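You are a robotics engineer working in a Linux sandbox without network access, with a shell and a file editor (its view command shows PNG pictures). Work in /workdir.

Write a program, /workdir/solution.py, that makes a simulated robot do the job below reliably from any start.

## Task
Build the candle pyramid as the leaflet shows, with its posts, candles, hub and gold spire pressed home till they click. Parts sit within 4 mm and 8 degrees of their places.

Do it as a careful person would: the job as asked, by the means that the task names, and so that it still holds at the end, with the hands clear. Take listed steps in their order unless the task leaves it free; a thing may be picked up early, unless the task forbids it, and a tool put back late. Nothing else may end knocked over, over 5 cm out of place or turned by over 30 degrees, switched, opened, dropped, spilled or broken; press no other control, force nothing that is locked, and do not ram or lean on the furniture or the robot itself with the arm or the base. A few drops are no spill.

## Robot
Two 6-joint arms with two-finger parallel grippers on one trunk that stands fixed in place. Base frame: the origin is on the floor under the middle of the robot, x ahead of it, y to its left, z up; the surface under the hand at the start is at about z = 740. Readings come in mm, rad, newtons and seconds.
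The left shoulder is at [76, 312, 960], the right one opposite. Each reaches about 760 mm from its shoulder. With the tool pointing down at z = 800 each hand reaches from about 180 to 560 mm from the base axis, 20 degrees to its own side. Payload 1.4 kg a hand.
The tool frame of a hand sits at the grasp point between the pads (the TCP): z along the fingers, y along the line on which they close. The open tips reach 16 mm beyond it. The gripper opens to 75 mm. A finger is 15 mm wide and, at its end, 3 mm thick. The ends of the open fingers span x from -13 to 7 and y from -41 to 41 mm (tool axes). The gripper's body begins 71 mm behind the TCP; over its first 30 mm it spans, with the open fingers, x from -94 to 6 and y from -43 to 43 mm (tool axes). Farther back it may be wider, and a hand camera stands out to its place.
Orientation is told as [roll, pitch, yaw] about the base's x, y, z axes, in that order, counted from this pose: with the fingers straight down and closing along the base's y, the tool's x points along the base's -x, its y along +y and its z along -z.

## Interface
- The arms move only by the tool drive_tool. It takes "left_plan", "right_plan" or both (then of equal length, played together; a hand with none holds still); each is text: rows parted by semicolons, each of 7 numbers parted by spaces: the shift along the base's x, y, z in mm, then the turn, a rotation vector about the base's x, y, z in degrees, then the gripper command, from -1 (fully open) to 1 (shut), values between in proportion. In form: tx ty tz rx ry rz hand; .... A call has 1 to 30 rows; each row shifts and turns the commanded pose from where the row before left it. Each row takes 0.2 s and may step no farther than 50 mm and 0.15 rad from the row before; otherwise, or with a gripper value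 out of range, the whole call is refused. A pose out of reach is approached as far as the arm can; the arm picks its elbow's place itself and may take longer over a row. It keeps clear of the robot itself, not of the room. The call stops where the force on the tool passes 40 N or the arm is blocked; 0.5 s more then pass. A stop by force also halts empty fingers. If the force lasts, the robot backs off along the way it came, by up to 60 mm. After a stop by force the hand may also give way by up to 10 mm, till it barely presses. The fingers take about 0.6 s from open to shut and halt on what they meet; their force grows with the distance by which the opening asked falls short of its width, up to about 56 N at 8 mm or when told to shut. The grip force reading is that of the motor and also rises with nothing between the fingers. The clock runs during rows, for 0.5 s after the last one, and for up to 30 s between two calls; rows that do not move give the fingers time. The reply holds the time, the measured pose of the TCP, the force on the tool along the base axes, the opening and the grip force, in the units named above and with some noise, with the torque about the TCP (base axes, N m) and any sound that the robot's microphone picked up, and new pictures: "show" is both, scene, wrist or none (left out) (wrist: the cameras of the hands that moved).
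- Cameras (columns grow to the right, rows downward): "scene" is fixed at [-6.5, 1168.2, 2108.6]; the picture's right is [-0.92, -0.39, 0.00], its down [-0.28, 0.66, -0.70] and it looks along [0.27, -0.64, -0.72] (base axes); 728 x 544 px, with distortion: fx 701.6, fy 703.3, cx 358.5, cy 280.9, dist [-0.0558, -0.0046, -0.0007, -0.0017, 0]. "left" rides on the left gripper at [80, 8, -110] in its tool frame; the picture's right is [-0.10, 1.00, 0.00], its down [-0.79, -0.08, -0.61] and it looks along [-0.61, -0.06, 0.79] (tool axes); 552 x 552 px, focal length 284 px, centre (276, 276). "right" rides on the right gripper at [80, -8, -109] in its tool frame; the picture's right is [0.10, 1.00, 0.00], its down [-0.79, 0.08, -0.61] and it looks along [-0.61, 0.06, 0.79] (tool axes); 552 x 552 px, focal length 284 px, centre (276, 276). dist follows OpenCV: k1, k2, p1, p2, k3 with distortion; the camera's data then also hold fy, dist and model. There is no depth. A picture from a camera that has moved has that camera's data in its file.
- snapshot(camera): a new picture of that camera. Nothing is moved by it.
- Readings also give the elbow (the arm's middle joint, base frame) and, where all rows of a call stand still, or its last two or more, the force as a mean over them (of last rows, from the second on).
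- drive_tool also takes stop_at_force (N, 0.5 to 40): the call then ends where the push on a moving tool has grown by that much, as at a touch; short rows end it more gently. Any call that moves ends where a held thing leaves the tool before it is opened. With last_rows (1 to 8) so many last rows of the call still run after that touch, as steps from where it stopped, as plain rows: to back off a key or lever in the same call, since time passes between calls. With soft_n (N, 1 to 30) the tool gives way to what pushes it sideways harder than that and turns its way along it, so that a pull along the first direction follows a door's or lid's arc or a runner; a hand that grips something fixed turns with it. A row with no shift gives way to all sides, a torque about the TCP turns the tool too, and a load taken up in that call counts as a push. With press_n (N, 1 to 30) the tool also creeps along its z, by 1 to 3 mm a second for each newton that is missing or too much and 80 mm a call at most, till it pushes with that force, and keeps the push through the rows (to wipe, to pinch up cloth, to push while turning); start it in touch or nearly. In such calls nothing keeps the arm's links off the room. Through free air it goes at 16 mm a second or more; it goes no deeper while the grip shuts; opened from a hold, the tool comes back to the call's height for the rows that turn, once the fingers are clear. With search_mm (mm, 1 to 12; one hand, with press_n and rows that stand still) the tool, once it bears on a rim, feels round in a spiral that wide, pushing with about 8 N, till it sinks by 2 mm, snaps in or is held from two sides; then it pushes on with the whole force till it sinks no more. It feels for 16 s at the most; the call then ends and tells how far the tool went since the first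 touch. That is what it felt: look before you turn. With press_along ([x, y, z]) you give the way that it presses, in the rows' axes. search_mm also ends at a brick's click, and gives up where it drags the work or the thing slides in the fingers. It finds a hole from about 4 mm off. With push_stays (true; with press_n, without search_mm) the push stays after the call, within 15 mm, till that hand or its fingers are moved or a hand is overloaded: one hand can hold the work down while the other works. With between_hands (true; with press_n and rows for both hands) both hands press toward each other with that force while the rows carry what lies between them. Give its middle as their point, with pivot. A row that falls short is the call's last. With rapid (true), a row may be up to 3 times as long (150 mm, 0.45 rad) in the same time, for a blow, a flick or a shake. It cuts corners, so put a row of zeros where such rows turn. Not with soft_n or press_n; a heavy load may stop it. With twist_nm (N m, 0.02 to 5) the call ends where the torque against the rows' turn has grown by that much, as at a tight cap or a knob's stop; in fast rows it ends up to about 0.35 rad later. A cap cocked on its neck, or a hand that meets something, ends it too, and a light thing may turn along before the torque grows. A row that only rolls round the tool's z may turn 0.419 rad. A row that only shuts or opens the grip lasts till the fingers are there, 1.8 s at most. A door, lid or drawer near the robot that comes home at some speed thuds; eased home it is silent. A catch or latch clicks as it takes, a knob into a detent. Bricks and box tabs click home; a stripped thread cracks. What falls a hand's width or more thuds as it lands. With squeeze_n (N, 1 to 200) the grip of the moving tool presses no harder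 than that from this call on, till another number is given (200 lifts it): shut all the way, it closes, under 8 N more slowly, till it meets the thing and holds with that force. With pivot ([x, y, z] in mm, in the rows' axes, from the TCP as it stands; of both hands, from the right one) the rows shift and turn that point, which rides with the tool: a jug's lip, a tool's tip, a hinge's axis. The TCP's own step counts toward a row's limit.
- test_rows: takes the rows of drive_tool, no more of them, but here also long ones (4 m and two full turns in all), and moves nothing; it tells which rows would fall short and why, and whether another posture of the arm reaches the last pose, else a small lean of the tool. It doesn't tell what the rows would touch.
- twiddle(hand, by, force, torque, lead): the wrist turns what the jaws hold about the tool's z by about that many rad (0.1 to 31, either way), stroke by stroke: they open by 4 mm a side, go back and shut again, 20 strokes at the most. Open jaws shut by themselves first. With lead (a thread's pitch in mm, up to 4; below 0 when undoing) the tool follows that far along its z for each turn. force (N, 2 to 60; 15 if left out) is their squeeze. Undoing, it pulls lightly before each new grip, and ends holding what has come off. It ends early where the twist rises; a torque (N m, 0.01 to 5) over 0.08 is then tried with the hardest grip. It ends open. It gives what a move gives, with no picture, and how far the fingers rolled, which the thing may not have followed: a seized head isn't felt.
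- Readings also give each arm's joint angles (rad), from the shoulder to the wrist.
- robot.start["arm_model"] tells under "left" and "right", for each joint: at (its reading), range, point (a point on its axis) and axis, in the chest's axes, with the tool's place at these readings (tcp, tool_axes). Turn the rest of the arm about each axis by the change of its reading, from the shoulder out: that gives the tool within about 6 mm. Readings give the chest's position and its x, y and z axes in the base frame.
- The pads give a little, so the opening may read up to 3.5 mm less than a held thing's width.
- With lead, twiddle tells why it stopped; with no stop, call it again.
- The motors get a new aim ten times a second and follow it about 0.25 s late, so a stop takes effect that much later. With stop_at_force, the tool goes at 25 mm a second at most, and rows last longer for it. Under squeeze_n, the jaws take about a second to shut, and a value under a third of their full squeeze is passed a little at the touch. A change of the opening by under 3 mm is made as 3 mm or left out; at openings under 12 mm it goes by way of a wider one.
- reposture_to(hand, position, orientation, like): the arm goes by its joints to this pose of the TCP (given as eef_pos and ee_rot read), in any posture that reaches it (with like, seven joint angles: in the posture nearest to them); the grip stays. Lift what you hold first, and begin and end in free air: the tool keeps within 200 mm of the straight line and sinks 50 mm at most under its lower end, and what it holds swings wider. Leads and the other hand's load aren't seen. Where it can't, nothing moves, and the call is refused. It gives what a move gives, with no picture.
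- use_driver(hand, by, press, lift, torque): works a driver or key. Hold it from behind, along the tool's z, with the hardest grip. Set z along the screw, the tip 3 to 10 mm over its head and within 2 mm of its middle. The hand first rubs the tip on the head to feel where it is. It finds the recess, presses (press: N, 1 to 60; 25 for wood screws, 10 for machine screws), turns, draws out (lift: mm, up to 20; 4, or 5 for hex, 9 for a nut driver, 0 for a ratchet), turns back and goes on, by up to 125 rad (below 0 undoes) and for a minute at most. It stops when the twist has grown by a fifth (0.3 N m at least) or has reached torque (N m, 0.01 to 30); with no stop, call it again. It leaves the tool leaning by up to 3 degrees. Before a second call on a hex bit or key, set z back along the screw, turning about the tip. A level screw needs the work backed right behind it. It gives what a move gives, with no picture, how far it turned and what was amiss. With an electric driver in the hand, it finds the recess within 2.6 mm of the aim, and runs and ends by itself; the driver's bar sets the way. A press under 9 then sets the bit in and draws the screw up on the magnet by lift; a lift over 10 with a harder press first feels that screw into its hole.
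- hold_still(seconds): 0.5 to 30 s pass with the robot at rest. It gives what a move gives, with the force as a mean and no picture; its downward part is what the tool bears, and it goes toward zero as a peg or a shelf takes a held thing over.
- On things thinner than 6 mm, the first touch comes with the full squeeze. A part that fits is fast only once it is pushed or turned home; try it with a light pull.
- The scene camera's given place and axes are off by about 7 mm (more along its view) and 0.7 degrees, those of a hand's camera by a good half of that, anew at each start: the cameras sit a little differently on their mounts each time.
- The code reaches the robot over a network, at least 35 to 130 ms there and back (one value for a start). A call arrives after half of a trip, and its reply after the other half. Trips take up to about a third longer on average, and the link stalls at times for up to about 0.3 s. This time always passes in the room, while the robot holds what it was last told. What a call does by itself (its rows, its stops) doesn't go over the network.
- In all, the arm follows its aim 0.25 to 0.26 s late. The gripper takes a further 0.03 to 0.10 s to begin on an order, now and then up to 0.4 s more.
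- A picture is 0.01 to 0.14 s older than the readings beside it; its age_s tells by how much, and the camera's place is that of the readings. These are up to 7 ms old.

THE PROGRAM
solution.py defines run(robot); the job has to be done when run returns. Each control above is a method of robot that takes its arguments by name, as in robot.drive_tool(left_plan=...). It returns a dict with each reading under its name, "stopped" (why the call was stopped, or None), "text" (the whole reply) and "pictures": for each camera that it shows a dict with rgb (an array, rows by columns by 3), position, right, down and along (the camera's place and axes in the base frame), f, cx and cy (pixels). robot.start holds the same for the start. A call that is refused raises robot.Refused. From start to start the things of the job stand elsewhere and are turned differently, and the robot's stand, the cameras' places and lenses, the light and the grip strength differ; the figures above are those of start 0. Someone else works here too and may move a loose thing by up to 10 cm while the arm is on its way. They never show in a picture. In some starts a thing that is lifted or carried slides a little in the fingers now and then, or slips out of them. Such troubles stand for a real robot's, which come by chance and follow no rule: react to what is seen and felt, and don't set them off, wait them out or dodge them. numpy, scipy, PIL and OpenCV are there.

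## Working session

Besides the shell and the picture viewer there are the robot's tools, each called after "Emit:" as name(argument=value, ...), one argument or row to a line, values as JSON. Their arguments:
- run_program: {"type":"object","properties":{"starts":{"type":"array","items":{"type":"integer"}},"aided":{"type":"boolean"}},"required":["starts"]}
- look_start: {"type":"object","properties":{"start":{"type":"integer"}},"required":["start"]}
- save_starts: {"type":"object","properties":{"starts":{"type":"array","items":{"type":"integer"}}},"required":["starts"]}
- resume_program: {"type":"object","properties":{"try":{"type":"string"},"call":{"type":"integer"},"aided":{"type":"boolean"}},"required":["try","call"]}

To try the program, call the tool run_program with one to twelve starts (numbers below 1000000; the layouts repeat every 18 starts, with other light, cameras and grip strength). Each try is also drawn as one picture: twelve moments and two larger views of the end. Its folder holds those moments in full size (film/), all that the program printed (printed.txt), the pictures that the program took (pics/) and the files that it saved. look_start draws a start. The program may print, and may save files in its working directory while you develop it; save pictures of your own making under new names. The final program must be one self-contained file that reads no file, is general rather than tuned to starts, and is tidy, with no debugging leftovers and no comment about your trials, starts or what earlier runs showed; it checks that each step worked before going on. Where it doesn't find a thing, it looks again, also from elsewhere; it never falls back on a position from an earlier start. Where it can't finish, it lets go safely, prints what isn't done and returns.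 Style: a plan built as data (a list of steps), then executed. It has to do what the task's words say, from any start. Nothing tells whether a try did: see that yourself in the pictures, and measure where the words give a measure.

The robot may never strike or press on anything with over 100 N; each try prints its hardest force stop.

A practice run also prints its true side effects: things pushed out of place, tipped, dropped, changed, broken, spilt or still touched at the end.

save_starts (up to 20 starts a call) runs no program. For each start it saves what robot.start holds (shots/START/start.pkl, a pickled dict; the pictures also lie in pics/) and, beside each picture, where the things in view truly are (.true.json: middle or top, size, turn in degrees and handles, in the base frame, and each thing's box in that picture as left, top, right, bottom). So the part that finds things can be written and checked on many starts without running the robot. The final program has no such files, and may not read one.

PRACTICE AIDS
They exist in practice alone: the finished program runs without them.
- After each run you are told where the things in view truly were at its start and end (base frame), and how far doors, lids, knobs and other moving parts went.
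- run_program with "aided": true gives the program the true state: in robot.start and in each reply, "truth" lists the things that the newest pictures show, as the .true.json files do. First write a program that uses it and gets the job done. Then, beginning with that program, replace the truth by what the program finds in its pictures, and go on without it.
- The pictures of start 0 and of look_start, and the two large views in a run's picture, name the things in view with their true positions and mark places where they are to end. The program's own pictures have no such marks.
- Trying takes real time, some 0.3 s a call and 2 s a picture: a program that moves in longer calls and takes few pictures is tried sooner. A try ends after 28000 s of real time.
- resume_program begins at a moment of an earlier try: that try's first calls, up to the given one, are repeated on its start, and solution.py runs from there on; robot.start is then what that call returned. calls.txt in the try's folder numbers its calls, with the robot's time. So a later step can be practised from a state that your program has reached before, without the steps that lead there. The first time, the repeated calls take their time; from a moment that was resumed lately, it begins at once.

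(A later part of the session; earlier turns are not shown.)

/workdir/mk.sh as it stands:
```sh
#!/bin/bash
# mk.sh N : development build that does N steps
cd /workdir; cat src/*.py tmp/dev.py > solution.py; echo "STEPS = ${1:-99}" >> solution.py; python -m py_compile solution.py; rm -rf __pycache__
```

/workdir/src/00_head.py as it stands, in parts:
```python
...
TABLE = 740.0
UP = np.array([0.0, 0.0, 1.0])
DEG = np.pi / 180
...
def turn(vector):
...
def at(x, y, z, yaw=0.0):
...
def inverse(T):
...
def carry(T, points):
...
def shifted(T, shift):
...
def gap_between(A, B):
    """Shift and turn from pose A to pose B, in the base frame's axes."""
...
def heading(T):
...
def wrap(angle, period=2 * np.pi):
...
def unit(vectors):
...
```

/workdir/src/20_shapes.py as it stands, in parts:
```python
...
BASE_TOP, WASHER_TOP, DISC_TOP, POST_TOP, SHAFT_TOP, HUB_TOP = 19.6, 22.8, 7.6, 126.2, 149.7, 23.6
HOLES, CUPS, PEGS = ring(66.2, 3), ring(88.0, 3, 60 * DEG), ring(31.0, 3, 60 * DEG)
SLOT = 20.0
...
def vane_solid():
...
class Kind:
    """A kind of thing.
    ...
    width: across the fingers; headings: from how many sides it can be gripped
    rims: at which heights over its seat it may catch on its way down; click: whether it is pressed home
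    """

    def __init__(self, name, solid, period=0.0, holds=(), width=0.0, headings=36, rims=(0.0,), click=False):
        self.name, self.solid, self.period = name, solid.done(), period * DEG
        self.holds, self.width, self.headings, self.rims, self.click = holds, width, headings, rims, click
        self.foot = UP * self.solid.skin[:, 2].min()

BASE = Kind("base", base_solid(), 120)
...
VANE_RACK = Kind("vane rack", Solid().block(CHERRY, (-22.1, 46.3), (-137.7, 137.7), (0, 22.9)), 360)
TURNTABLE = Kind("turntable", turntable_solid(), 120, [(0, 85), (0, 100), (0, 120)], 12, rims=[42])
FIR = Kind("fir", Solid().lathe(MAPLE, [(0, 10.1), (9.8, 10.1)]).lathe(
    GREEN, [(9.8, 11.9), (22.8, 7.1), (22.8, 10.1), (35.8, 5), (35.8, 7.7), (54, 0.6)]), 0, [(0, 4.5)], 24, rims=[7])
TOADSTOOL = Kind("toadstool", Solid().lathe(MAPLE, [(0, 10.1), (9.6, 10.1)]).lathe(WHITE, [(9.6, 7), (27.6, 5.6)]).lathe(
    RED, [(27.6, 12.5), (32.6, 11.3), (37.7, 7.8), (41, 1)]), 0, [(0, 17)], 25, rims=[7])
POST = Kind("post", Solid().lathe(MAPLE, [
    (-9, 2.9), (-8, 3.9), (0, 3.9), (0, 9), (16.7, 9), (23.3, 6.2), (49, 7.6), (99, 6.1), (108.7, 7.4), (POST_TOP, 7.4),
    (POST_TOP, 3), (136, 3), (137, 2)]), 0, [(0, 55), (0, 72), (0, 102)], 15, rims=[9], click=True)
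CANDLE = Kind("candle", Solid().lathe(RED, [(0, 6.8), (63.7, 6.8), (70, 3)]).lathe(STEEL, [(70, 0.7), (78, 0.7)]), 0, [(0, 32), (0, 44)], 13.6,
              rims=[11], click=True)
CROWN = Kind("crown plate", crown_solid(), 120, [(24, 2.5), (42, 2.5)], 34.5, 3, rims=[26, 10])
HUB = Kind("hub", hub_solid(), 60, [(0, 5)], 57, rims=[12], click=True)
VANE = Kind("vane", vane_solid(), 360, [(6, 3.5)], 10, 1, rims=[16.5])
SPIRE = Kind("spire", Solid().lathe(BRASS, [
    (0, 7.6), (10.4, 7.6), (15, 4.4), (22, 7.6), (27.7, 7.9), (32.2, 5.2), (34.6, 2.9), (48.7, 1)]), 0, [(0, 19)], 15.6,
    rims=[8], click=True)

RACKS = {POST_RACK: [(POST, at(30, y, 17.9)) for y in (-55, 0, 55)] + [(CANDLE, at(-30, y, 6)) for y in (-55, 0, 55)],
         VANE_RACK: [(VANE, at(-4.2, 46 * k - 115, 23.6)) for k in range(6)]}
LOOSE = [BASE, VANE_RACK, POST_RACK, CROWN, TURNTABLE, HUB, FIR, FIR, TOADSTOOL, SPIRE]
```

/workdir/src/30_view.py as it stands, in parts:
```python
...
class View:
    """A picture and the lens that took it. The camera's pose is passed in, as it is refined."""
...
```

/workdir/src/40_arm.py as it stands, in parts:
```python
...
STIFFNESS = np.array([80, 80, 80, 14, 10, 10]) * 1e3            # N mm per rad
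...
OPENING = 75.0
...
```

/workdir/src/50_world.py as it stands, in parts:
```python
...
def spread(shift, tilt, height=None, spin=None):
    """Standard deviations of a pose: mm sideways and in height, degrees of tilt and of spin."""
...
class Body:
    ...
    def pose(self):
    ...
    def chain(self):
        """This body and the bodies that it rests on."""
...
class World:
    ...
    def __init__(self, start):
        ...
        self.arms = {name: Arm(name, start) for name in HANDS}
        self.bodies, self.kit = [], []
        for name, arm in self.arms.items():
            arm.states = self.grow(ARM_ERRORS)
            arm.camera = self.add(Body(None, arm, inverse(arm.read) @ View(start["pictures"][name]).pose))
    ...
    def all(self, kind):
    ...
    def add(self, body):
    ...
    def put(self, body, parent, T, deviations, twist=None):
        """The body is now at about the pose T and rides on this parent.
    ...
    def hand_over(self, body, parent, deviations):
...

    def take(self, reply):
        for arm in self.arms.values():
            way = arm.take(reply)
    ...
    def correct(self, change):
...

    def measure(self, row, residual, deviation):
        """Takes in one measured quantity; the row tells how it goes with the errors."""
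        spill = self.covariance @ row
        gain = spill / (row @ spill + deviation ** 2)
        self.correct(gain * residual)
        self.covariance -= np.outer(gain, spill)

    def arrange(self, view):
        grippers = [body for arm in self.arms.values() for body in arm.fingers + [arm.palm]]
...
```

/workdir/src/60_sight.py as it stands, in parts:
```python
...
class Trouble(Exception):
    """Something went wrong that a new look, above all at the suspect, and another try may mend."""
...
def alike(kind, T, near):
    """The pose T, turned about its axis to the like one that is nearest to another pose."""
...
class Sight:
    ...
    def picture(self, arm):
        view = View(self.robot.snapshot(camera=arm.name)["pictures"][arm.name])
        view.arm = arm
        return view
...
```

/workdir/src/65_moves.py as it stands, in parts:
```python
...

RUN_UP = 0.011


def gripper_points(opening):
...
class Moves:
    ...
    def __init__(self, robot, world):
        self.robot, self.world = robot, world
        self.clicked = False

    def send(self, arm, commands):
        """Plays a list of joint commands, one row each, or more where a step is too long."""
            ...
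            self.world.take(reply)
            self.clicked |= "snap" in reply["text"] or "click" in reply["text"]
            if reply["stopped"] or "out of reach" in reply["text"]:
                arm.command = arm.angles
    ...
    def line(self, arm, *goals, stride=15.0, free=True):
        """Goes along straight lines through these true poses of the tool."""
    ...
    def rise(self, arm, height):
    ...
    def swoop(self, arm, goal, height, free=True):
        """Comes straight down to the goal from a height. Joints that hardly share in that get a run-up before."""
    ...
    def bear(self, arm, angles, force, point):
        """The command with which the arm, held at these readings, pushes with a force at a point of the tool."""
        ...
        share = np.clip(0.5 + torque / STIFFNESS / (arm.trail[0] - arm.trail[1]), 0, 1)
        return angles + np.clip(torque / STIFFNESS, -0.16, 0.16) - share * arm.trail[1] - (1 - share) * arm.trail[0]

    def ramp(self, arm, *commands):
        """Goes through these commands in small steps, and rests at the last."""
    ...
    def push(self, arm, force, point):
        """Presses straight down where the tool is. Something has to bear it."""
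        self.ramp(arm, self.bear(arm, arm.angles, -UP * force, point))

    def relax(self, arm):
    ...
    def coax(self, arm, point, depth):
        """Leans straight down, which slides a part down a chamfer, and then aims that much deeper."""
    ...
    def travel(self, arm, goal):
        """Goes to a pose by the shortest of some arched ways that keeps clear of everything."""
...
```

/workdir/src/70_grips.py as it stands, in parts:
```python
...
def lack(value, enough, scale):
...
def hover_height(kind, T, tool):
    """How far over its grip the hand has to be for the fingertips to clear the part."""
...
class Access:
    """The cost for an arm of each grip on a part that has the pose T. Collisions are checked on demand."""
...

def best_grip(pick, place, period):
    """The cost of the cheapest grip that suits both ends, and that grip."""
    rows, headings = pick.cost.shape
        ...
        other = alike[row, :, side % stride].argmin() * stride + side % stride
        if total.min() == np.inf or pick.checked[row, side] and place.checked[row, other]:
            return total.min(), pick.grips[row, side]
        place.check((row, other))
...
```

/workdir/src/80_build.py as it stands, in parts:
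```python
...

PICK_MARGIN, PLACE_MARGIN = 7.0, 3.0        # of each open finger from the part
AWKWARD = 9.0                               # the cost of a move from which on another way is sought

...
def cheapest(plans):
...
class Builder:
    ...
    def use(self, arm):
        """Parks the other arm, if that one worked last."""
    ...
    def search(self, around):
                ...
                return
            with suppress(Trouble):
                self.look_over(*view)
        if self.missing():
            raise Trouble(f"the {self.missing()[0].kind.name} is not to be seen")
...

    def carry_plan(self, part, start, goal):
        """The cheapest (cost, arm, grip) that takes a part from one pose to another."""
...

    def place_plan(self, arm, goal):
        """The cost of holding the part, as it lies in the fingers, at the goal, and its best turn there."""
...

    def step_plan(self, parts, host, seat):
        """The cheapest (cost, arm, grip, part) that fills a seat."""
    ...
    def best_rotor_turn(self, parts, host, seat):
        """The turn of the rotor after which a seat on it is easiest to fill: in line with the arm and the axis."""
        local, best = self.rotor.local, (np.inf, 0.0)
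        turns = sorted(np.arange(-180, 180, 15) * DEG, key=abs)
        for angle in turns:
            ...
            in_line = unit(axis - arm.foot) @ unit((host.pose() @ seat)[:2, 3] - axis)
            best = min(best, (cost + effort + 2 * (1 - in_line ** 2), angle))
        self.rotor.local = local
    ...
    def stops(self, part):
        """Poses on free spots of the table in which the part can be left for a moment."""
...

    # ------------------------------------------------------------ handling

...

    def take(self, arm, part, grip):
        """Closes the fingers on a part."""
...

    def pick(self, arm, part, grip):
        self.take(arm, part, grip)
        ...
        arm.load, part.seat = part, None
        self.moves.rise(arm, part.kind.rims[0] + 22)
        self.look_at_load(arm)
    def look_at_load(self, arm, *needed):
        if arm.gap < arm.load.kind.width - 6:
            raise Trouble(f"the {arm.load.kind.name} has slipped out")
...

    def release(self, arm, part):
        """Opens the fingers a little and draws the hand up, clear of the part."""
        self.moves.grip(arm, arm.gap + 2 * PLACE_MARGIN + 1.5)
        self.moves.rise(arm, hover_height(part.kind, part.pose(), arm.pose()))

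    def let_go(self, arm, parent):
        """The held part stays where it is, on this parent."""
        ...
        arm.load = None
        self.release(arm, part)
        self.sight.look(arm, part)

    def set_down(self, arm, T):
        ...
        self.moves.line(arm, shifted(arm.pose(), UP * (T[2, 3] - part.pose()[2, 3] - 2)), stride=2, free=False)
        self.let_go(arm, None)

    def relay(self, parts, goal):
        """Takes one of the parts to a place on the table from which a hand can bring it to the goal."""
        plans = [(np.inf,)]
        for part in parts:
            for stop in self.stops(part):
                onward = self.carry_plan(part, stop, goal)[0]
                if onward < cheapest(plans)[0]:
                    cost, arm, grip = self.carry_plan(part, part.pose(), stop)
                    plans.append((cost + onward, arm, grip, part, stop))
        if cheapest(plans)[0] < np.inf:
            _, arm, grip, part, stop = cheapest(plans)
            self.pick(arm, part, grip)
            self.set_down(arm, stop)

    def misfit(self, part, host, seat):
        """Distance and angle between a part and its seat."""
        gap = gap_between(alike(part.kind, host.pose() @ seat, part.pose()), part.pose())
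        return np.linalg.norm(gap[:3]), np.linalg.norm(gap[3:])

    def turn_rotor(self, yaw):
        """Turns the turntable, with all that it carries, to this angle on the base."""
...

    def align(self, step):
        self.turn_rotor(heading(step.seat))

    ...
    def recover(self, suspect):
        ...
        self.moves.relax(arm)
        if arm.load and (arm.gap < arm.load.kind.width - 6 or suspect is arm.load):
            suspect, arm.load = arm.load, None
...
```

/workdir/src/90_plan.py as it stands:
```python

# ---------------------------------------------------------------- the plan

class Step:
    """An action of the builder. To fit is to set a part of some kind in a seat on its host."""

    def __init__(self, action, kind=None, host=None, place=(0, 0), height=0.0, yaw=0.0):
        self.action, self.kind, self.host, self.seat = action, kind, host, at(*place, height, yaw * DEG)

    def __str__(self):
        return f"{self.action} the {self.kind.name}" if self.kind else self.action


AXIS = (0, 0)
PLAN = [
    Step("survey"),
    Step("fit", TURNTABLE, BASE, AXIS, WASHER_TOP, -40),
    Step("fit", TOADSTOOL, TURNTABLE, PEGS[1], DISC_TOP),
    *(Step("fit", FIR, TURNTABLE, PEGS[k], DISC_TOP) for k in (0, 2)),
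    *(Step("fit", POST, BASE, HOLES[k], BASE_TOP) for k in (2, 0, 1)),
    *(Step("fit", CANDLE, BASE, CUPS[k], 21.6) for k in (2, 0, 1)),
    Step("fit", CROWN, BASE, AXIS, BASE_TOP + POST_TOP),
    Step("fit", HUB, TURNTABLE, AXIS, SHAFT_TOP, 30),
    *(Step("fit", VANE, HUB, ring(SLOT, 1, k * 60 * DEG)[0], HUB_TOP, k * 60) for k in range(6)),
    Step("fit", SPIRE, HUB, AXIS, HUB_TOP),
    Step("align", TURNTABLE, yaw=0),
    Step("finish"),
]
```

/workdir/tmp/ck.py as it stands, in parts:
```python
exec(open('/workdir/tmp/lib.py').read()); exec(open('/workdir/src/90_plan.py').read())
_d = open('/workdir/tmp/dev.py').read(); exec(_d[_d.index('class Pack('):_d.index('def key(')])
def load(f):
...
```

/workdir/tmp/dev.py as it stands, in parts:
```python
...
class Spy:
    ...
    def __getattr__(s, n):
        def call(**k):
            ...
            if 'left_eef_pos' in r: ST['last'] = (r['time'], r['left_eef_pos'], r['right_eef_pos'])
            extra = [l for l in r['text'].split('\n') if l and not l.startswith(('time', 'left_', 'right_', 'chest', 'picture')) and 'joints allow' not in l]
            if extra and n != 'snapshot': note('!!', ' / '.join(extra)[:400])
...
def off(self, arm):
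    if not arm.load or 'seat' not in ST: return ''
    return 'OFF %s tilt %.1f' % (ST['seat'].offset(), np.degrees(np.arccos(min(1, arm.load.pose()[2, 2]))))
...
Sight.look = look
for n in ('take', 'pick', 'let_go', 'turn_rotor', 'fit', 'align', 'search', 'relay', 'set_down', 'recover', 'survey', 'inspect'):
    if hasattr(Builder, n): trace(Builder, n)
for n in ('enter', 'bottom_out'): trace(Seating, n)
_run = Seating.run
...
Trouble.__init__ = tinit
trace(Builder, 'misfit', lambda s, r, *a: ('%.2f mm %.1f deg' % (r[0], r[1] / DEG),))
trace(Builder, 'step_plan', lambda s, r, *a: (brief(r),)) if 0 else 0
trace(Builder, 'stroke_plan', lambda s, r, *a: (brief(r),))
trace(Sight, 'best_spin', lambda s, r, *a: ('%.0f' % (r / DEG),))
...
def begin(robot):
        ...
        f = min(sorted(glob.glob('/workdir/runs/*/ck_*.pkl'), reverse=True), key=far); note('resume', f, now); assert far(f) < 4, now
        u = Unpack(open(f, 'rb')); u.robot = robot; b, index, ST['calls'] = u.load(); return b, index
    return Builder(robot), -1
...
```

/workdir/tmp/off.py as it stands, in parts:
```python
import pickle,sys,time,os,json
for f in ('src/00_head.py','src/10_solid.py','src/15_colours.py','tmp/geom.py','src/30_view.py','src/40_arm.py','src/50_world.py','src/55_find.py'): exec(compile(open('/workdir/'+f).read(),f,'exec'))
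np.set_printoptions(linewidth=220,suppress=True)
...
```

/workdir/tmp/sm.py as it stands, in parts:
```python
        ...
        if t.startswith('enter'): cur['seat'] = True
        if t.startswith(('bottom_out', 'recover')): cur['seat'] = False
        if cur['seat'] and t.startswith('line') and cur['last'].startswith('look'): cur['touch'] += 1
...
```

```bash
cd /workdir && cp -r src src_bak_021 && cat > src/75_seat.py <<'EOF'


# ---------------------------------------------------------------- setting a held part in its seat

SPOTS = np.mgrid[-6:6.1:0.3, -5.1:5.2:0.3].reshape(2, -1).T     # outward from the arm's foot, and sideways
PRESS = (7, 12, 16, 20, 25, 30)                                 # newtons
TOUCHES = 20


class Seating:
    """The held part, and the seat on the host that it is to go into."""

    def __init__(self, builder, arm, host, seat):
        self.moves, self.builder, self.arm, self.host, self.seat = builder.moves, builder, arm, host, seat
        self.part, self.kind, self.clicks = arm.load, arm.load.kind, builder.world.clicks
        self.dip = 3.4 if self.kind.gentle else 5.5             # how far under a rim the part is aimed
        x, y = unit((host.pose() @ seat)[:2, 3] - arm.foot)
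        self.outward = np.array([[x, -y], [y, x]])

    def goal(self, height, aside=(0, 0)):
        """The tool's pose that holds the part over its seat."""
        return shifted(self.host.pose() @ self.seat, np.r_[self.outward @ aside, height]) @ inverse(self.part.local)

    def offset(self):
        """Where the part's foot is from its seat: outward, sideways and up."""
        way = carry(self.part.pose(), self.kind.foot) - carry(self.host.pose() @ self.seat, self.kind.foot)
        return np.r_[way[:2] @ self.outward, way[2]]

    def foot(self):
        return carry(self.part.local, self.kind.foot)

    def look(self):
        self.builder.look_at_load(self.arm, self.host)

    def caught(self, starts):
        """For each place of touching down, the chance of dropping into a seat that lies at each spot.

        An arm that is held up on its way down slides outward, so a touch sweeps a short line.
        """
        way = SPOTS - np.reshape(starts, (-1, 1, 2))
        return 0.8 * np.exp(-((way[..., 0] / self.dip - 0.22) / 0.35) ** 4 - (way[..., 1] / self.kind.play) ** 2)

    def insert(self):
        planned = self.goal(0)
        self.moves.travel(self.arm, self.goal(self.kind.rims[0] + 24))
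        self.look()
        if np.linalg.norm(gap_between(planned, self.goal(0))[:2]) > 25:
            raise Trouble(f"the {self.host.kind.name} has been moved")
        for rim, floor, stroke in zip(self.kind.rims, (*np.add(self.kind.rims[1:], 2), -1), (11, 6)):
            self.enter(rim, floor, stroke)

    def enter(self, rim, floor, stroke):
        """Touches down where the seat is likeliest, given the pictures and the misses, till the part is past the rim."""
        sight = unit(self.arm.camera.pose()[:2, 2]) @ self.outward
        belief = (1 + ((SPOTS @ sight / 1.1) ** 2 + (SPOTS @ (-sight[1], sight[0]) / 0.6) ** 2) / 4) ** -3
        for _ in range(TOUCHES):
            chances = self.caught(SPOTS) @ belief
            for patience in (0.7, 0.55, 0.3, 0):
                self.moves.swoop(self.arm, self.goal(rim + 1.8, SPOTS[chances.argmax()]), stroke)
                self.look()
                sweep = self.caught(self.offset()[:2])[0]
                if sweep @ belief > patience * chances.max():
                    break
            self.lower(rim - self.dip)
            if self.offset()[2] > rim - 3.5 and not self.kind.gentle:
                self.moves.coax(self.arm, self.foot(), 5)
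            self.builder.shake(self.host)
            if self.offset()[2] < rim - self.dip / 2:
                self.sink(floor)
                if self.offset()[2] < rim - 4.5:
                    return
            belief *= 1 - sweep
        raise Trouble(f"the {self.kind.name} does not go into its seat")

    def lower(self, height, back=0.0):
        way = self.offset()[2] - height
        if way > 0:
            goal = shifted(self.arm.pose(), -np.r_[self.outward[:, 0] * back, way])
            self.moves.line(self.arm, goal, stride=2 + way / 12, free=False)

    def sink(self, floor):
        """Lowers the part till it is down or is held up; by short stages, if it must not be dragged aside."""
        first = self.offset()
        for _ in range(8):
            out, _, height = self.offset()
            if height < floor + 1.5:
                return
            self.lower(max(floor, height - (4.5 if self.kind.gentle else 99)), np.clip(out - first[0], -1, 1))
            if self.offset()[2] > height - 1.2:
                return

    def bottom_out(self):
        """Works the part down to the bottom. One that has to click is pressed harder till it does."""
        kind, world, height = self.kind, self.builder.world, np.inf
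        while not kind.gentle and 1.5 + 2 * kind.click < self.offset()[2] < height - 0.3:
            height = self.offset()[2]
            self.moves.coax(self.arm, self.foot(), min(height + 3, 9))
        if not kind.click and self.offset()[2] > (2.5 if kind.gentle else -np.inf):
            self.moves.push(self.arm, 3, self.foot())
        for force in PRESS if kind.click else ():
            *aside, height = self.offset()
            if world.clicks > self.clicks or height > 4 + force / 3 or np.linalg.norm(aside) > 7 + force / 2:
                return
            self.moves.push(self.arm, force, self.foot())
EOF
python - <<'EOF'
def sub(p, *pairs):
    p='/workdir/src/'+p; s=open(p).read()
    for a,b in zip(pairs[::2],pairs[1::2]):
        assert s.count(a)==1,(p,a,s.count(a)); s=s.replace(a,b)
    open(p,'w').write(s)
sub('20_shapes.py',
'''    rims: at which heights over its seat it may catch on its way down; click: whether it is pressed home
    """

    def __init__(self, name, solid, period=0.0, holds=(), width=0.0, headings=36, rims=(0.0,), click=False):
''','''    rims: at which heights over its seat it may catch on its way down; play: how far aside it still goes in
    click: whether it is pressed home; gentle: whether a drag on its seat would lever the posts out
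    """

    def __init__(self, name, solid, period=0.0, holds=(), width=0.0, headings=36, rims=(0.0,), play=0.9, click=False, gentle=False):
''',
'''        self.holds, self.width, self.headings, self.rims, self.click = holds, width, headings, rims, click
''','''        self.holds, self.width, self.headings = holds, width, headings
        self.rims, self.play, self.click, self.gentle = rims, play, click, gentle
''',
"rims=[26, 10])","rims=[26, 10], gentle=True)",
"57, rims=[12], click=True)","57, rims=[12], click=True, gentle=True)",
"10, 1, rims=[16.5])","10, 1, rims=[16.5], play=0.55, gentle=True)",
"rims=[8], click=True)","rims=[8], click=True, gentle=True)",
'''RACKS = {''','''# Where the open fingers can straddle a seated vane to turn the rotor, and how far from the axis they touch it.
STRADDLES = {Kind("vane", vane_solid(), 360, [(6, 6)], 10, 1): 34, Kind("vane", vane_solid(), 360, [(-68, -5)], 35, 1): 93}

DROOP = pose(R=turn((0, 2.5 * DEG, 0)))     # of a vane in its slot
RACKS = {''',
"at(-4.2, 46 * k - 115, 23.6))","at(-3.9, 46 * k - 115, 24.2) @ DROOP)")
sub('50_world.py',
'''        self.bodies, self.kit = [], []
''','''        self.bodies, self.kit = [], []
        self.clicks = 0     # how many click fits are home, by their sounds
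''',
'''    def take(self, reply):
''','''    def listen(self, reply):
        heard = reply["text"].partition("heard")[2]
        self.clicks += heard.count("snap") + heard.count("click") - heard.count("pop")

    def take(self, reply):
''',
'''    def measure(self, row, residual, deviation):
        """Takes in one measured quantity; the row tells how it goes with the errors."""
        spill = self.covariance @ row
        gain = spill / (row @ spill + deviation ** 2)
        self.correct(gain * residual)
        self.covariance -= np.outer(gain, spill)

''','')
sub('60_sight.py','''        view = View(self.robot.snapshot(camera=arm.name)["pictures"][arm.name])
''','''        reply = self.robot.snapshot(camera=arm.name)
        self.world.listen(reply)
        view = View(reply["pictures"][arm.name])
''')
sub('65_moves.py','''        self.clicked = False

''','''
''','''            self.clicked |= "snap" in reply["text"] or "click" in reply["text"]
''','''            self.world.listen(reply)
''',
'''        return angles + np.clip(torque / STIFFNESS, -0.16, 0.16) - share * arm.trail[1] - (1 - share) * arm.trail[0]
''','''        give = torque / STIFFNESS
        give /= max(1, *np.linalg.norm((jacobian @ give).reshape(2, 3), axis=1) / GREATEST_LAG)
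        return angles + give - share * arm.trail[1] - (1 - share) * arm.trail[0]
''',
'''RUN_UP = 0.011
''','''RUN_UP = 0.011
GREATEST_LAG = np.array([120, 0.34])    # shift and turn of the tool behind its command, short of counting as blocked
''',
'''        self.ramp(arm, self.bear(arm, arm.angles, -UP * force, point))
''','''        with suppress(Trouble):
            self.ramp(arm, self.bear(arm, arm.angles, -UP * force, point))
''')
s=open('/workdir/src/80_build.py').read()
a=s.index("    def take(self, arm, part, grip):"); b=s.index("    def pick(self, arm, part, grip):")
s=s[:a]+'''    def reach(self, arm, part, grip, opening):
        """Brings the open fingers down on both sides of a part."""
        moves, sight, kind = self.moves, self.sight, part.kind
        self.use(arm)
        arm.opening = min(opening, OPENING)
        planned = part.pose() @ grip
        moves.travel(arm, shifted(planned, UP * hover_height(kind, part.pose(), planned)))
        sight.look(arm, part)
        if np.linalg.norm(gap_between(planned, part.pose() @ grip) * (1, 1, 1, 60, 60, 60)) > 16:
            raise Trouble(f"the {kind.name} has been moved")
        moves.line(arm, shifted(part.pose() @ grip, UP * 40), shifted(part.pose() @ grip, UP * 14))
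        sight.look(arm, part)
        moves.line(arm, part.pose() @ grip)
        for _ in range(3):
            if np.linalg.norm(gap_between(part.pose() @ grip, arm.pose())[:3]) > 2:
                moves.swoop(arm, part.pose() @ grip, 10)

    def take(self, arm, part, grip):
        """Closes the fingers on a part."""
        self.reach(arm, part, grip, part.kind.width + 2 * PICK_MARGIN)
        self.moves.grip(arm, 0.0)
        if not -7 < arm.gap - part.kind.width < 6:
            raise Trouble(f"the fingers missed the {part.kind.name}", part)

    def hold(self, arm, part, grip):
        self.take(arm, part, grip)
        self.world.hand_over(part, arm, np.array([0.4, 1.0, 0.4, 0.015, 0.015, 0.015]))
        arm.load = part

    def pick(self, arm, part, grip):
        self.hold(arm, part, grip)
'''+s[s.index("        self.moves.rise(arm, part.kind.rims[0] + 22)"):]
a=s.index("    def turn_rotor(self, yaw):"); b=s.index("    def align(self, step):")
s=s[:a]+'''    def turn_rotor(self, yaw, tolerance):
        """Turns the turntable, with all that it carries, to this angle on the base."""
        for _ in range(8):
            wanted = wrap(yaw - heading(self.rotor.local))
            if abs(wanted) < tolerance:
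                return
            strokes = int(abs(wanted) / (95 * DEG)) + 1
            plans = (self.stroke_plan(wanted / count) for count in (strokes, strokes + 1, 2 * strokes + 2))
            plan = next((plan for plan in plans if plan[0] < AWKWARD), None)
            if plan is None:
                raise Trouble("no hand can turn the turntable")
            self.stroke(*plan[1:])
        raise Trouble("the turntable does not turn as it should")

    def stroke_plan(self, angle):
        """The cheapest (cost, arm, grip, handle, way to hold it, angle) that turns the rotor by this angle."""
        vanes, hubs = ([body for body in self.world.all(kind) if body.seat] for kind in (VANE, HUB))
        handles = [(vane, way) for vane in vanes for way in STRADDLES] or [(body, body.kind) for body in hubs or [self.rotor]]
        local, plans = self.rotor.local, []
        for handle, way in handles:
            ends = []
            for self.rotor.local in (local @ at(0, 0, 0, angle), local):
                obstacles = self.obstacles(handle)
                ends.append([Access(arm, way, handle.pose(), obstacles, PLACE_MARGIN + 1) for arm in self.arms])
            for arm, end, start in zip(self.arms, *ends):
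                cost, grip = best_grip(start, end, 2 * np.pi)
                plans.append((cost + 1.5 * (arm is not self.active), arm, grip, handle, way, angle))
        return cheapest(plans)

    def stroke(self, arm, grip, handle, way, angle):
        """Takes the rotor round by a handle. A vane is only straddled, so that nothing tugs at the shaft."""
        moves, rotor, lag = self.moves, self.rotor, 0.0
        if way in STRADDLES:
            self.reach(arm, handle, grip, way.width + 2 * STRADDLE_MARGIN)
            lag = np.sign(angle) * STRADDLE_MARGIN / STRADDLES[way]
        else:
            self.take(arm, handle, grip)
        axis, tool = pose(rotor.pose()[:3, 3]), arm.pose()
        steps = np.linspace(0, angle + lag, int(abs(angle + lag) / (6 * DEG)) + 2)[1:]
        moves.line(arm, *(axis @ at(0, 0, 0, a) @ inverse(axis) @ tool for a in (*steps, angle)), free=False)
        rotor.local = rotor.local @ at(0, 0, 0, gap_between(tool, arm.pose())[5])
        self.shake(rotor)
        if way not in STRADDLES:
            moves.relax(arm)
            moves.grip(arm, arm.gap + RELEASE)
        moves.rise(arm, hover_height(handle.kind, handle.pose(), arm.pose()))
        self.sight.look(arm, handle)

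    def spare(self, kind):
        """The parts of a kind that are still to be fitted; one that is on the pyramid already goes first."""
        parts = [body for body in self.world.all(kind) if not body.seat]
        return [body for body in parts if self.base in body.chain()] or parts

    def fetch(self, step, host):
        """Picks up a part in such a way that it can be brought to the step's seat."""
        parts = self.spare(step.kind)
        if self.rotor in host.chain() and step.seat[:2, 3].any():
            self.aim(step)
        if self.step_plan(parts, host, step.seat)[0] > AWKWARD:
            self.relay(parts, host.pose() @ step.seat)
        cost, arm, grip, part = self.step_plan(parts, host, step.seat)
        if cost == np.inf:
            raise Trouble(f"no hand can bring the {step.kind.name} to its seat")
        self.pick(arm, part, grip)

    def put_aside(self, arm):
        """Sets the held part on a free spot of the table."""
        cost, stop = cheapest([(np.inf, None)] + [(self.place_plan(arm, T)[0], T) for T in self.stops(arm.load)])
        if cost == np.inf:
            raise Trouble(f"there is no place to put the {arm.load.kind.name} down")
        self.set_down(arm, stop)

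    # ------------------------------------------------------------ the steps

    def aim(self, step):
        """Turns the rotor so that the step's seat is easy to fill."""
        angle = self.best_rotor_turn(self.spare(step.kind), self.world.all(step.host)[0], step.seat)
        self.turn_rotor(heading(self.rotor.local) + angle, 12 * DEG)

    def fit(self, step):
        """Fetches a part and sets it in its seat. One that is in there already is not lifted, only pressed down."""
        world, kind = self.world, step.kind
        host, part = world.all(step.host)[0], self.spare(kind)[0]
        aside, height, _ = self.misfit(part, host, step.seat)
        if not self.active.load and aside < 3 and height < kind.rims[-1] - 3:
            cost, arm, grip = self.carry_plan(part, part.pose(), part.pose())
            if cost == np.inf:
                raise Trouble(f"no hand can get at the {kind.name}")
            self.hold(arm, part, grip)
            seating = Seating(self, arm, host, alike(kind, step.seat, inverse(host.pose()) @ part.pose()))
        else:
            if not self.active.load:
                self.fetch(step, host)
            arm, part = self.active, self.active.load
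            cost, spin = self.place_plan(arm, host.pose() @ step.seat)
            if cost == np.inf:
                self.put_aside(arm)
                raise Trouble(f"the {kind.name} lay badly in the fingers")
            seating = Seating(self, arm, host, step.seat @ spin)
            seating.insert()
        seating.bottom_out()
        self.let_go(arm, host)
        aside, height, angle = self.misfit(part, host, step.seat)
        if world.clicks <= seating.clicks if kind.click else np.hypot(aside, height) > 3.2 or angle > 7 * DEG:
            raise Trouble(f"the {kind.name} is not home", part)
        part.seat = step
        world.put(part, host, alike(kind, host.pose() @ step.seat, part.pose()), spread(0.4, 0.7, 0.4, 3))

'''+s[b:]
open('/workdir/src/80_build.py','w').write(s)
sub('80_build.py',
'''PICK_MARGIN, PLACE_MARGIN = 7.0, 3.0        # of each open finger from the part
''','''PICK_MARGIN, PLACE_MARGIN, STRADDLE_MARGIN = 7.0, 3.0, 4.0      # of each open finger from the part
RELEASE = 2 * PLACE_MARGIN + 1.5            # by how much the fingers open to let go
''',
'''    def release(self, arm, part):
        """Opens the fingers a little and draws the hand up, clear of the part."""
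        self.moves.grip(arm, arm.gap + 2 * PLACE_MARGIN + 1.5)
        self.moves.rise(arm, hover_height(part.kind, part.pose(), arm.pose()))

''','',
'''        self.release(arm, part)
''','''        self.moves.grip(arm, arm.gap + RELEASE)
        self.moves.rise(arm, hover_height(part.kind, part.pose(), arm.pose()))
''',
'''        """Distance and angle between a part and its seat."""''','''        """By how much a part is aside from its seat, above it, and turned."""''',
"return np.linalg.norm(gap[:3]), np.linalg.norm(gap[3:])","return np.linalg.norm(gap[:2]), gap[2], np.linalg.norm(gap[3:])",
"self.turn_rotor(heading(step.seat))","self.turn_rotor(heading(step.seat), 3.5 * DEG)",
"turns = sorted(np.arange(-180, 180, 15) * DEG, key=abs)","turns = sorted(np.arange(-180, 180, 12) * DEG, key=abs)",
"2 * (1 - in_line ** 2)","(8 if parts[0].kind is VANE else 2) * (1 - in_line ** 2)",
"arm.gap < arm.load.kind.width - 6:","arm.gap < arm.load.kind.width - 7:",
"arm.gap < arm.load.kind.width - 6 or","arm.gap < arm.load.kind.width - 7 or")
open('/workdir/src/90_plan.py','w').write('''

# ---------------------------------------------------------------- the plan

class Step:
    """An action of the builder. To fit is to set a part of some kind in a seat on its host."""

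    def __init__(self, action, kind=None, host=None, seat=np.eye(4)):
        self.action, self.kind, self.host, self.seat = action, kind, host, seat

    def __str__(self):
        return f"{self.action} the {self.kind.name}" if self.kind else self.action


HUB_SEAT = at(0, 0, SHAFT_TOP, 30 * DEG)
VANE_SEATS = [at(0, 0, HUB_TOP, k * 60 * DEG) @ at(SLOT, 0, 0.5) @ DROOP for k in (1, 2, 3, 4, 5, 0)]
PLAN = [
    Step("survey"),
    Step("fit", TURNTABLE, BASE, at(0, 0, WASHER_TOP, -40 * DEG)),
    Step("fit", TOADSTOOL, TURNTABLE, at(*PEGS[1], DISC_TOP)),
    *(Step("fit", FIR, TURNTABLE, at(*PEGS[k], DISC_TOP)) for k in (0, 2)),
    Step("aim", VANE, TURNTABLE, HUB_SEAT @ VANE_SEATS[0]),
    *(Step("fit", POST, BASE, at(*HOLES[k], BASE_TOP)) for k in (2, 0, 1)),
    *(Step("fit", CANDLE, BASE, at(*CUPS[k], 21.6)) for k in (2, 0, 1)),
    Step("fit", CROWN, BASE, at(0, 0, BASE_TOP + POST_TOP)),
    Step("fit", HUB, TURNTABLE, HUB_SEAT),
    *(Step("fit", VANE, HUB, seat) for seat in VANE_SEATS),
    Step("fit", SPIRE, HUB, at(0, 0, HUB_TOP)),
    Step("align", TURNTABLE),
    Step("finish"),
]
''')
EOF
grep -n "clicked\|\.release\|Seating.run\|'run'" src/*.py tmp/dev.py tmp/mock.py
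```

```text
tmp/dev.py:66:_run = Seating.run
tmp/dev.py:71:Seating.run = srun
tmp/mock.py:34:def fake_push(self, arm, force, point): self.clicked |= force > 10
```

```bash
cd /workdir && python - <<'EOF'
def sub(p, *pairs):
    p='/workdir/'+p; s=open(p).read()
    for a,b in zip(pairs[::2],pairs[1::2]):
        assert s.count(a)==1,(p,a,s.count(a)); s=s.replace(a,b)
    open(p,'w').write(s)
sub('tmp/dev.py','''_run = Seating.run
def srun(self):
    ST['seat'] = self; note('seating')
    try: return _run(self)
    finally: ST.pop('seat')
Seating.run = srun
''','''_sinit = Seating.__init__
def sinit(self, *a): _sinit(self, *a); ST['seat'] = self; note('seating')
Seating.__init__ = sinit
''',
"if not arm.load or 'seat' not in ST: return ''","if not arm.load or 'seat' not in ST or ST['seat'].part is not arm.load: return ''",
"'%.2f mm %.1f deg' % (r[0], r[1] / DEG)","'%.2f aside %.2f high %.1f deg, clicks %d' % (r[0], r[1], r[2] / DEG, s.world.clicks)",
"for n in ('take', 'pick',","for n in ('reach', 'stroke', 'put_aside', 'aim', 'pick',",
"for n in ('enter', 'bottom_out')","for n in ('enter', 'sink', 'bottom_out')",
"'joints allow' not in l]","'joints allow' not in l and not l.startswith('stops so far')]",
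"b, index, ST['calls'] = u.load(); return b, index",'''b, index, ST['calls'] = u.load(); w = b.world
        if not hasattr(w, 'clicks'):
            w.clicks = sum(bool(p.seat) and p.kind.click for p in w.kit); index += index >= 5
            for p in w.kit:
                if p.seat and PLAN.index(p.seat) >= 5: p.seat = PLAN[PLAN.index(p.seat) + 1]
            for p, (_, T) in zip(w.all(VANE), RACKS[VANE_RACK]): p.local = T
        return b, index''')
sub('tmp/mock.py',"self.clicked |= force > 10","self.world.clicks += force > 10")
sub('tmp/sm.py',"if t.startswith(('bottom_out', 'recover'))","if t.startswith(('bottom_out', 'recover', 'let_go'))")
EOF
./mk.sh && time python tmp/mock.py 4 && grep -E "STEP|TROUB|relay|stroke_plan|Error|line [0-9]" /tmp/mock/out.txt | cut -c1-120 | sed -e 's/  */ /g'
```

```text
fit the crown plate: no hand can bring the crown plate to its seat
fit the crown plate: no hand can bring the crown plate to its seat
fit the crown plate: no hand can bring the crown plate to its seat
fit the crown plate: no hand can bring the crown plate to its seat
GAVE UP at 12
4 calls 189 time 363.2999999999996 real 67.70225667953491
 0 0 0 === STEP 0 survey
 10 18 0 === STEP 1 fit the turntable
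 21 38 0 === STEP 2 fit the toadstool
 32 57 1 === STEP 3 fit the fir
 32 57 24 stroke_plan (0.61 left <-6.4 3.7 101.0 p44 h-30> turntable turntable 1.05)
 39 72 24 stroke_plan (0.61 left <0.0 7.4 101.0 p44 h-90> turntable turntable 1.05)
 57 108 26 === STEP 4 fit the fir
 57 108 41 stroke_plan (0.61 left <6.4 3.7 101.0 p44 h-149> turntable turntable 1.05)
 64 123 41 stroke_plan (0.61 left <6.4 -3.7 101.0 p44 h150> turntable turntable 1.05)
 82 158 42 === STEP 5 aim the vane
 82 158 44 stroke_plan (0.47 left <1.3 -7.3 101.0 p44 h100> turntable turntable 0.84)
 89 173 45 stroke_plan (0.46 left <-4.8 -5.7 101.0 p44 h50> turntable turntable 0.84)
 96 186 45 === STEP 6 fit the post
107 208 46 === STEP 7 fit the post
118 228 47 === STEP 8 fit the post
129 249 47 === STEP 9 fit the candle
129 249 48 relay <546.3 -122.4 761.6 p0 h1>
151 291 58 === STEP 10 fit the candle
163 312 59 === STEP 11 fit the candle
174 332 59 === STEP 12 fit the crown plate
174 332 59 relay <501.0 -47.0 885.8 p0 h1>
186 358 61 TROUBLE no hand can bring the crown plate to its seat
187 359 61 relay <501.0 -47.0 885.8 p0 h1>
187 359 63 TROUBLE no hand can bring the crown plate to its seat
188 361 63 relay <501.0 -47.0 885.8 p0 h1>
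188 361 65 TROUBLE no hand can bring the crown plate to its seat
189 363 65 relay <501.0 -47.0 885.8 p0 h1>
189 363 67 TROUBLE no hand can bring the crown plate to its seat
real	1m8.216s
user	1m10.898s
sys	0m0.220s
```

```bash
cd /workdir && cat > tmp/sub.py <<'EOF'
def sub(p, *pairs):
    p='/workdir/'+p; s=open(p).read()
    for a,b in zip(pairs[::2],pairs[1::2]):
        assert s.count(a)==1,(p,a,s.count(a)); s=s.replace(a,b)
    open(p,'w').write(s)
def between(p, a, b, new):
    p='/workdir/'+p; s=open(p).read(); assert s.count(a)==1,(a,s.count(a)); i=s.index(a); j=s.index(b,i) if b else len(s)
    open(p,'w').write(s[:i]+new+s[j:])
EOF
python - <<'EOF'
exec(open('/workdir/tmp/sub.py').read())
sub('src/70_grips.py','''def best_grip(pick, place, period):
    """The cost of the cheapest grip that suits both ends, and that grip."""''','''def best_grip(pick, place, period, bound=np.inf):
    """The cost of the cheapest grip that suits both ends, and that grip. From the bound on, a cost counts as endless."""''',
'''        if total.min() == np.inf or pick.checked[row, side] and place.checked[row, other]:
''','''        if total.min() >= bound:
            return np.inf, None
        if pick.checked[row, side] and place.checked[row, other]:
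''')
between('src/80_build.py','    def carry_plan(self','    def place_plan(','''    def carry_plan(self, part, start, goal, bound=np.inf):
        """The cheapest (cost, arm, grip) that takes a part from one pose to another."""
        obstacles, kind, best = self.obstacles(part), part.kind, (np.inf, None, None)
        for arm in self.arms:
            pick, place = Access(arm, kind, start, obstacles, PICK_MARGIN - 2), Access(arm, kind, goal, obstacles, PLACE_MARGIN)
            cost, grip = best_grip(pick, place, kind.period, min(bound, best[0]))
            best = cheapest([best, (cost, arm, grip)])
        return best

''')
between('src/80_build.py','    def step_plan(self','    # ------------------------------------------------------------ handling','''    def parts_plan(self, parts, goal, bound=np.inf):
        """The cheapest (cost, arm, grip, part) that brings one of the parts to a pose."""
        best = (np.inf, None, None, None)
        for part in parts:
            best = cheapest([best, (*self.carry_plan(part, part.pose(), goal, min(bound, best[0])), part)])
        return best

    def best_rotor_turn(self, parts, host, seat):
        """The turn of the rotor after which a seat on it is easiest to fill: in line with the arm and the axis."""
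        local, best = self.rotor.local, (AWKWARD + 3, 0.0)
        for angle in sorted(np.arange(-180, 180, 12) * DEG, key=abs):
            effort = (angle != 0) * 0.5 + abs(angle) / 3
            self.rotor.local = at(0, 0, 0, angle) @ local
            axis, goal = self.rotor.pose()[:2, 3], host.pose() @ seat
            cost, arm, _, _ = self.parts_plan(parts, goal, best[0] - effort)
            if arm:
                in_line = unit(axis - arm.foot) @ unit(goal[:2, 3] - axis)
                best = min(best, (cost + effort + (8 if parts[0].kind is VANE else 2) * (1 - in_line ** 2), angle))
        self.rotor.local = local
        return best[1]

    def stops(self, part):
        """Poses on free spots of the table in which the part can be left for a moment, the handiest first."""
        reach = np.linalg.norm(part.kind.solid.skin[:, :2], axis=1).max()
        spots = np.mgrid[290:620:40, -460:440:40, TABLE:TABLE + 1].reshape(3, -1).T
        room = self.obstacles(part).tree.query(spots + UP * 10)[0] - reach
        costs = np.hypot(spots[:, 0] - 350, spots[:, 1] / 2) / 100 + lack(room, 70, 25)
        yaws = heading(part.pose()) + np.array([0] if part.kind.headings > 3 else [0, 40, -40]) * DEG
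        return [at(*spots[index], yaw) for index in np.argsort(costs) if room[index] > 15 for yaw in yaws]

''')
between('src/80_build.py','    def relay(self','    def misfit(','''    def relay(self, parts, goal):
        """Takes one of the parts to a place on the table from which a hand can bring it to the goal."""
        best = (2 * AWKWARD, None)
        for rank, stop in enumerate(self.stops(parts[0])):
            if best[0] < 3 + rank / 10:
                break
            onward = self.carry_plan(parts[0], stop, goal, min(AWKWARD, best[0] - 0.5))[0]
            if onward < np.inf:
                cost, *plan = self.parts_plan(parts, stop, best[0] - onward)
                best = cheapest([best, (cost + onward, *plan, stop)])
        if best[1]:
            _, arm, grip, part, stop = best
            self.pick(arm, part, grip)
            self.set_down(arm, stop)

''')
sub('src/80_build.py','''        if self.step_plan(parts, host, step.seat)[0] > AWKWARD:
            self.relay(parts, host.pose() @ step.seat)
        cost, arm, grip, part = self.step_plan(parts, host, step.seat)
''','''        if self.parts_plan(parts, host.pose() @ step.seat)[0] > AWKWARD:
            self.relay(parts, host.pose() @ step.seat)
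        cost, arm, grip, part = self.parts_plan(parts, host.pose() @ step.seat)
''','''        cost, stop = cheapest([(np.inf, None)] + [(self.place_plan(arm, T)[0], T) for T in self.stops(arm.load)])
        if cost == np.inf:
''','''        stop = next((T for T in self.stops(arm.load) if self.place_plan(arm, T)[0] < 4), None)
        if stop is None:
''')
sub('tmp/dev.py',"trace(Builder, 'step_plan', lambda s, r, *a: (brief(r),)) if 0 else 0\n","")
EOF
./mk.sh && (python tmp/mock.py 4 && grep -E "STEP|TROUB|relay|set_down|stroke_plan|Error|line [0-9]" /tmp/mock/out.txt | cut -c1-120 | sed -e 's/  */ /g')
```

```text
fit the crown plate: no hand can bring the crown plate to its seat
fit the crown plate: no hand can bring the crown plate to its seat
fit the crown plate: no hand can bring the crown plate to its seat
fit the crown plate: no hand can bring the crown plate to its seat
GAVE UP at 12
4 calls 188 time 359.9999999999996 real 87.83642148971558
 0 0 0 === STEP 0 survey
 10 18 0 === STEP 1 fit the turntable
 21 38 0 === STEP 2 fit the toadstool
 32 57 1 === STEP 3 fit the fir
 32 57 18 stroke_plan (0.61 left <-6.4 3.7 101.0 p44 h-30> turntable turntable 1.05)
 39 72 19 stroke_plan (0.61 left <0.0 7.4 101.0 p44 h-90> turntable turntable 1.05)
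 57 108 20 === STEP 4 fit the fir
 57 108 31 stroke_plan (0.61 left <6.4 3.7 101.0 p44 h-149> turntable turntable 1.05)
 64 123 32 stroke_plan (0.61 left <6.4 -3.7 101.0 p44 h150> turntable turntable 1.05)
 82 158 33 === STEP 5 aim the vane
 82 158 35 stroke_plan (0.47 left <1.3 -7.3 101.0 p44 h100> turntable turntable 0.84)
 89 173 36 stroke_plan (0.46 left <-4.8 -5.7 101.0 p44 h50> turntable turntable 0.84)
 96 186 36 === STEP 6 fit the post
107 208 37 === STEP 7 fit the post
118 228 38 === STEP 8 fit the post
129 249 38 === STEP 9 fit the candle
129 249 39 relay <546.3 -122.4 761.6 p0 h1>
134 257 39 set_down left <330.0 20.0 740.0 p0 h-1>
151 291 41 === STEP 10 fit the candle
163 312 41 === STEP 11 fit the candle
174 331 42 === STEP 12 fit the crown plate
174 331 42 relay <501.0 -47.0 885.8 p0 h1>
180 343 43 set_down right <290.0 100.0 740.0 p0 h-49>
185 354 43 TROUBLE no hand can bring the crown plate to its seat
186 356 43 relay <501.0 -47.0 885.8 p0 h1>
186 356 58 TROUBLE no hand can bring the crown plate to its seat
187 358 58 relay <501.0 -47.0 885.8 p0 h1>
187 358 73 TROUBLE no hand can bring the crown plate to its seat
188 359 73 relay <501.0 -47.0 885.8 p0 h1>
188 359 87 TROUBLE no hand can bring the crown plate to its seat
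```

```bash
cd /workdir && awk '$1>=174 && $1<=186' /tmp/mock/out.txt | cut -c1-170 | sed -e 's/  */ /g'
```

```text
174 331 42 line <408.3 -43.9 874.6 p36 h-43> err [ 0.01 -0.01 0.03] F [-0.3 0.1 0.4] 
174 331 42 look left
174 331 42 misfit 1.20 aside -1.00 high 0.0 deg, clicks 6
174 331 42 === STEP 12 fit the crown plate
174 331 42 fit fit the crown plate
174 331 42 misfit 227.11 aside -145.80 high 10.0 deg, clicks 6
174 331 42 relay <501.0 -47.0 885.8 p0 h1>
174 331 43 pick right crown plate <23.0 0.0 19.8 p21 h0>
174 331 43 reach right crown plate <23.0 0.0 19.8 p21 h0> 48.50
175 335 43 travel left <285.0 330.0 1000.0 p14 h0> [ 0.01 -0.01 -0. ] q3 1.95
176 338 43 travel right <590.7 -267.6 804.8 p21 h-9> [1.2 0.11 1.09] q3 1.08
176 338 43 look right
177 340 43 line <590.7 -267.6 773.8 p21 h-9> err [-0. 0.02 -0.04] F [-0.3 -0.3 -1. ] 
177 340 43 look right
178 341 43 line <590.7 -267.6 759.8 p21 h-9> err [-0. 0.02 -0.02] F [-0.3 -0.3 -1. ] 
179 341 43 grip 0.00 gap 34.5 F [-0.3 -0.3 -1. ]
180 343 43 line <590.7 -267.6 807.7 p22 h-9> err [0.55 0.04 1.98] F [-0.3 -0.3 -1. ] 
180 343 43 look right
180 343 43 set_down right <290.0 100.0 740.0 p0 h-49>
181 349 43 travel right <297.5 121.8 783.7 p22 h70> [-0.25 0.13 -0. ] q3 1.48
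181 349 43 look right
183 352 43 line <297.5 121.8 757.7 p22 h70> err [-0. -0. -0.] F [-0.3 -0.3 -1. ] 
183 352 43 let_go right None
184 353 43 grip 42.00 gap 42.00000000000001 F [-0.3 -0.3 -1. ]
185 354 43 line <297.5 121.8 802.7 p21 h70> err [0.33 0.57 1.81] F [-0.3 -0.3 -1. ] 
185 354 43 look right
185 354 43 TROUBLE no hand can bring the crown plate to its seat
185 354 43 recover None
186 356 43 line <297.8 122.3 854.6 p22 h70> err [0.21 0.37 1.84] F [-0.3 -0.3 -1. ] 
186 356 43 fit fit the crown plate
186 356 43 misfit 257.15 aside -147.80 high 50.0 deg, clicks 6
186 356 43 relay <501.0 -47.0 885.8 p0 h1>
186 356 58 TROUBLE no hand can bring the crown plate to its seat
186 356 58 recover None
```

```bash
cd /workdir && python - <<'EOF'
exec(open('/workdir/tmp/sub.py').read())
sub('src/80_build.py','''        self.let_go(arm, None)
''','''        self.let_go(arm, None)
        self.world.put(part, None, at(*part.pose()[:2, 3], TABLE, heading(part.pose())), spread(2, 0.05, 0.05, 2))
''')
EOF
./mk.sh && (python tmp/mock.py 4 && awk '$1>=174' /tmp/mock/out.txt | grep -E "STEP|TROUB|relay|set_down|pick|stroke_plan|Error|line [0-9]"  | cut -c1-120 | sed -e 's/  */ /g')
```

```text
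4 calls 359 time 703.6999999999999 real 63.142305850982666
174 332 45 === STEP 12 fit the crown plate
174 332 45 relay <501.0 -47.0 885.8 p0 h1>
174 332 46 pick right crown plate <23.0 0.0 19.8 p21 h0>
180 343 46 set_down right <290.0 100.0 740.0 p0 h-49>
185 355 47 pick right crown plate <18.6 0.0 19.2 p37 h0>
202 383 47 === STEP 13 fit the hub
202 383 47 pick right hub <-5.1 -1.9 21.7 p37 h20>
214 404 48 === STEP 14 fit the vane
214 404 50 stroke_plan (0.41 right <-6.4 -3.7 21.0 p44 h29> hub hub -1.05)
221 416 50 pick right vane <-3.1 0.0 18.8 p50 h0>
234 441 51 === STEP 15 fit the vane
234 441 52 stroke_plan (3.00 right <-6.1 0.0 19.3 p62 h0> vane vane -1.05)
240 456 53 pick right vane <-1.4 0.0 19.5 p44 h0>
254 482 54 === STEP 16 fit the vane
254 482 55 stroke_plan (inf left None vane vane -1.05)
254 482 55 stroke_plan (1.80 right <-3.1 0.0 21.3 p50 h0> vane vane -0.52)
259 492 55 stroke_plan (5.42 left <-4.6 0.0 20.3 p56 h0> vane vane -0.52)
265 506 55 pick right vane <-1.4 0.0 19.5 p44 h0>
280 536 56 === STEP 17 fit the vane
280 536 57 stroke_plan (1.56 right <77.1 -0.0 10.3 p50 h180> vane vane -1.05)
286 551 58 pick right vane <-1.4 0.0 19.5 p44 h0>
300 577 58 === STEP 18 fit the vane
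300 577 59 stroke_plan (1.56 right <77.1 -0.0 10.3 p50 h180> vane vane -1.05)
306 592 59 pick right vane <-1.4 0.0 19.5 p44 h0>
320 618 60 === STEP 19 fit the vane
320 618 61 stroke_plan (1.56 right <77.1 -0.0 10.3 p50 h180> vane vane -1.05)
326 634 61 pick right vane <-1.4 0.0 19.5 p44 h0>
340 661 62 === STEP 20 fit the spire
340 661 62 pick right spire <-7.3 1.3 35.0 p44 h-10>
352 682 62 === STEP 21 align the turntable
352 682 63 stroke_plan (2.68 right <78.6 -0.0 9.3 p56 h180> vane vane 1.12)
358 698 63 === STEP 22 finish
```

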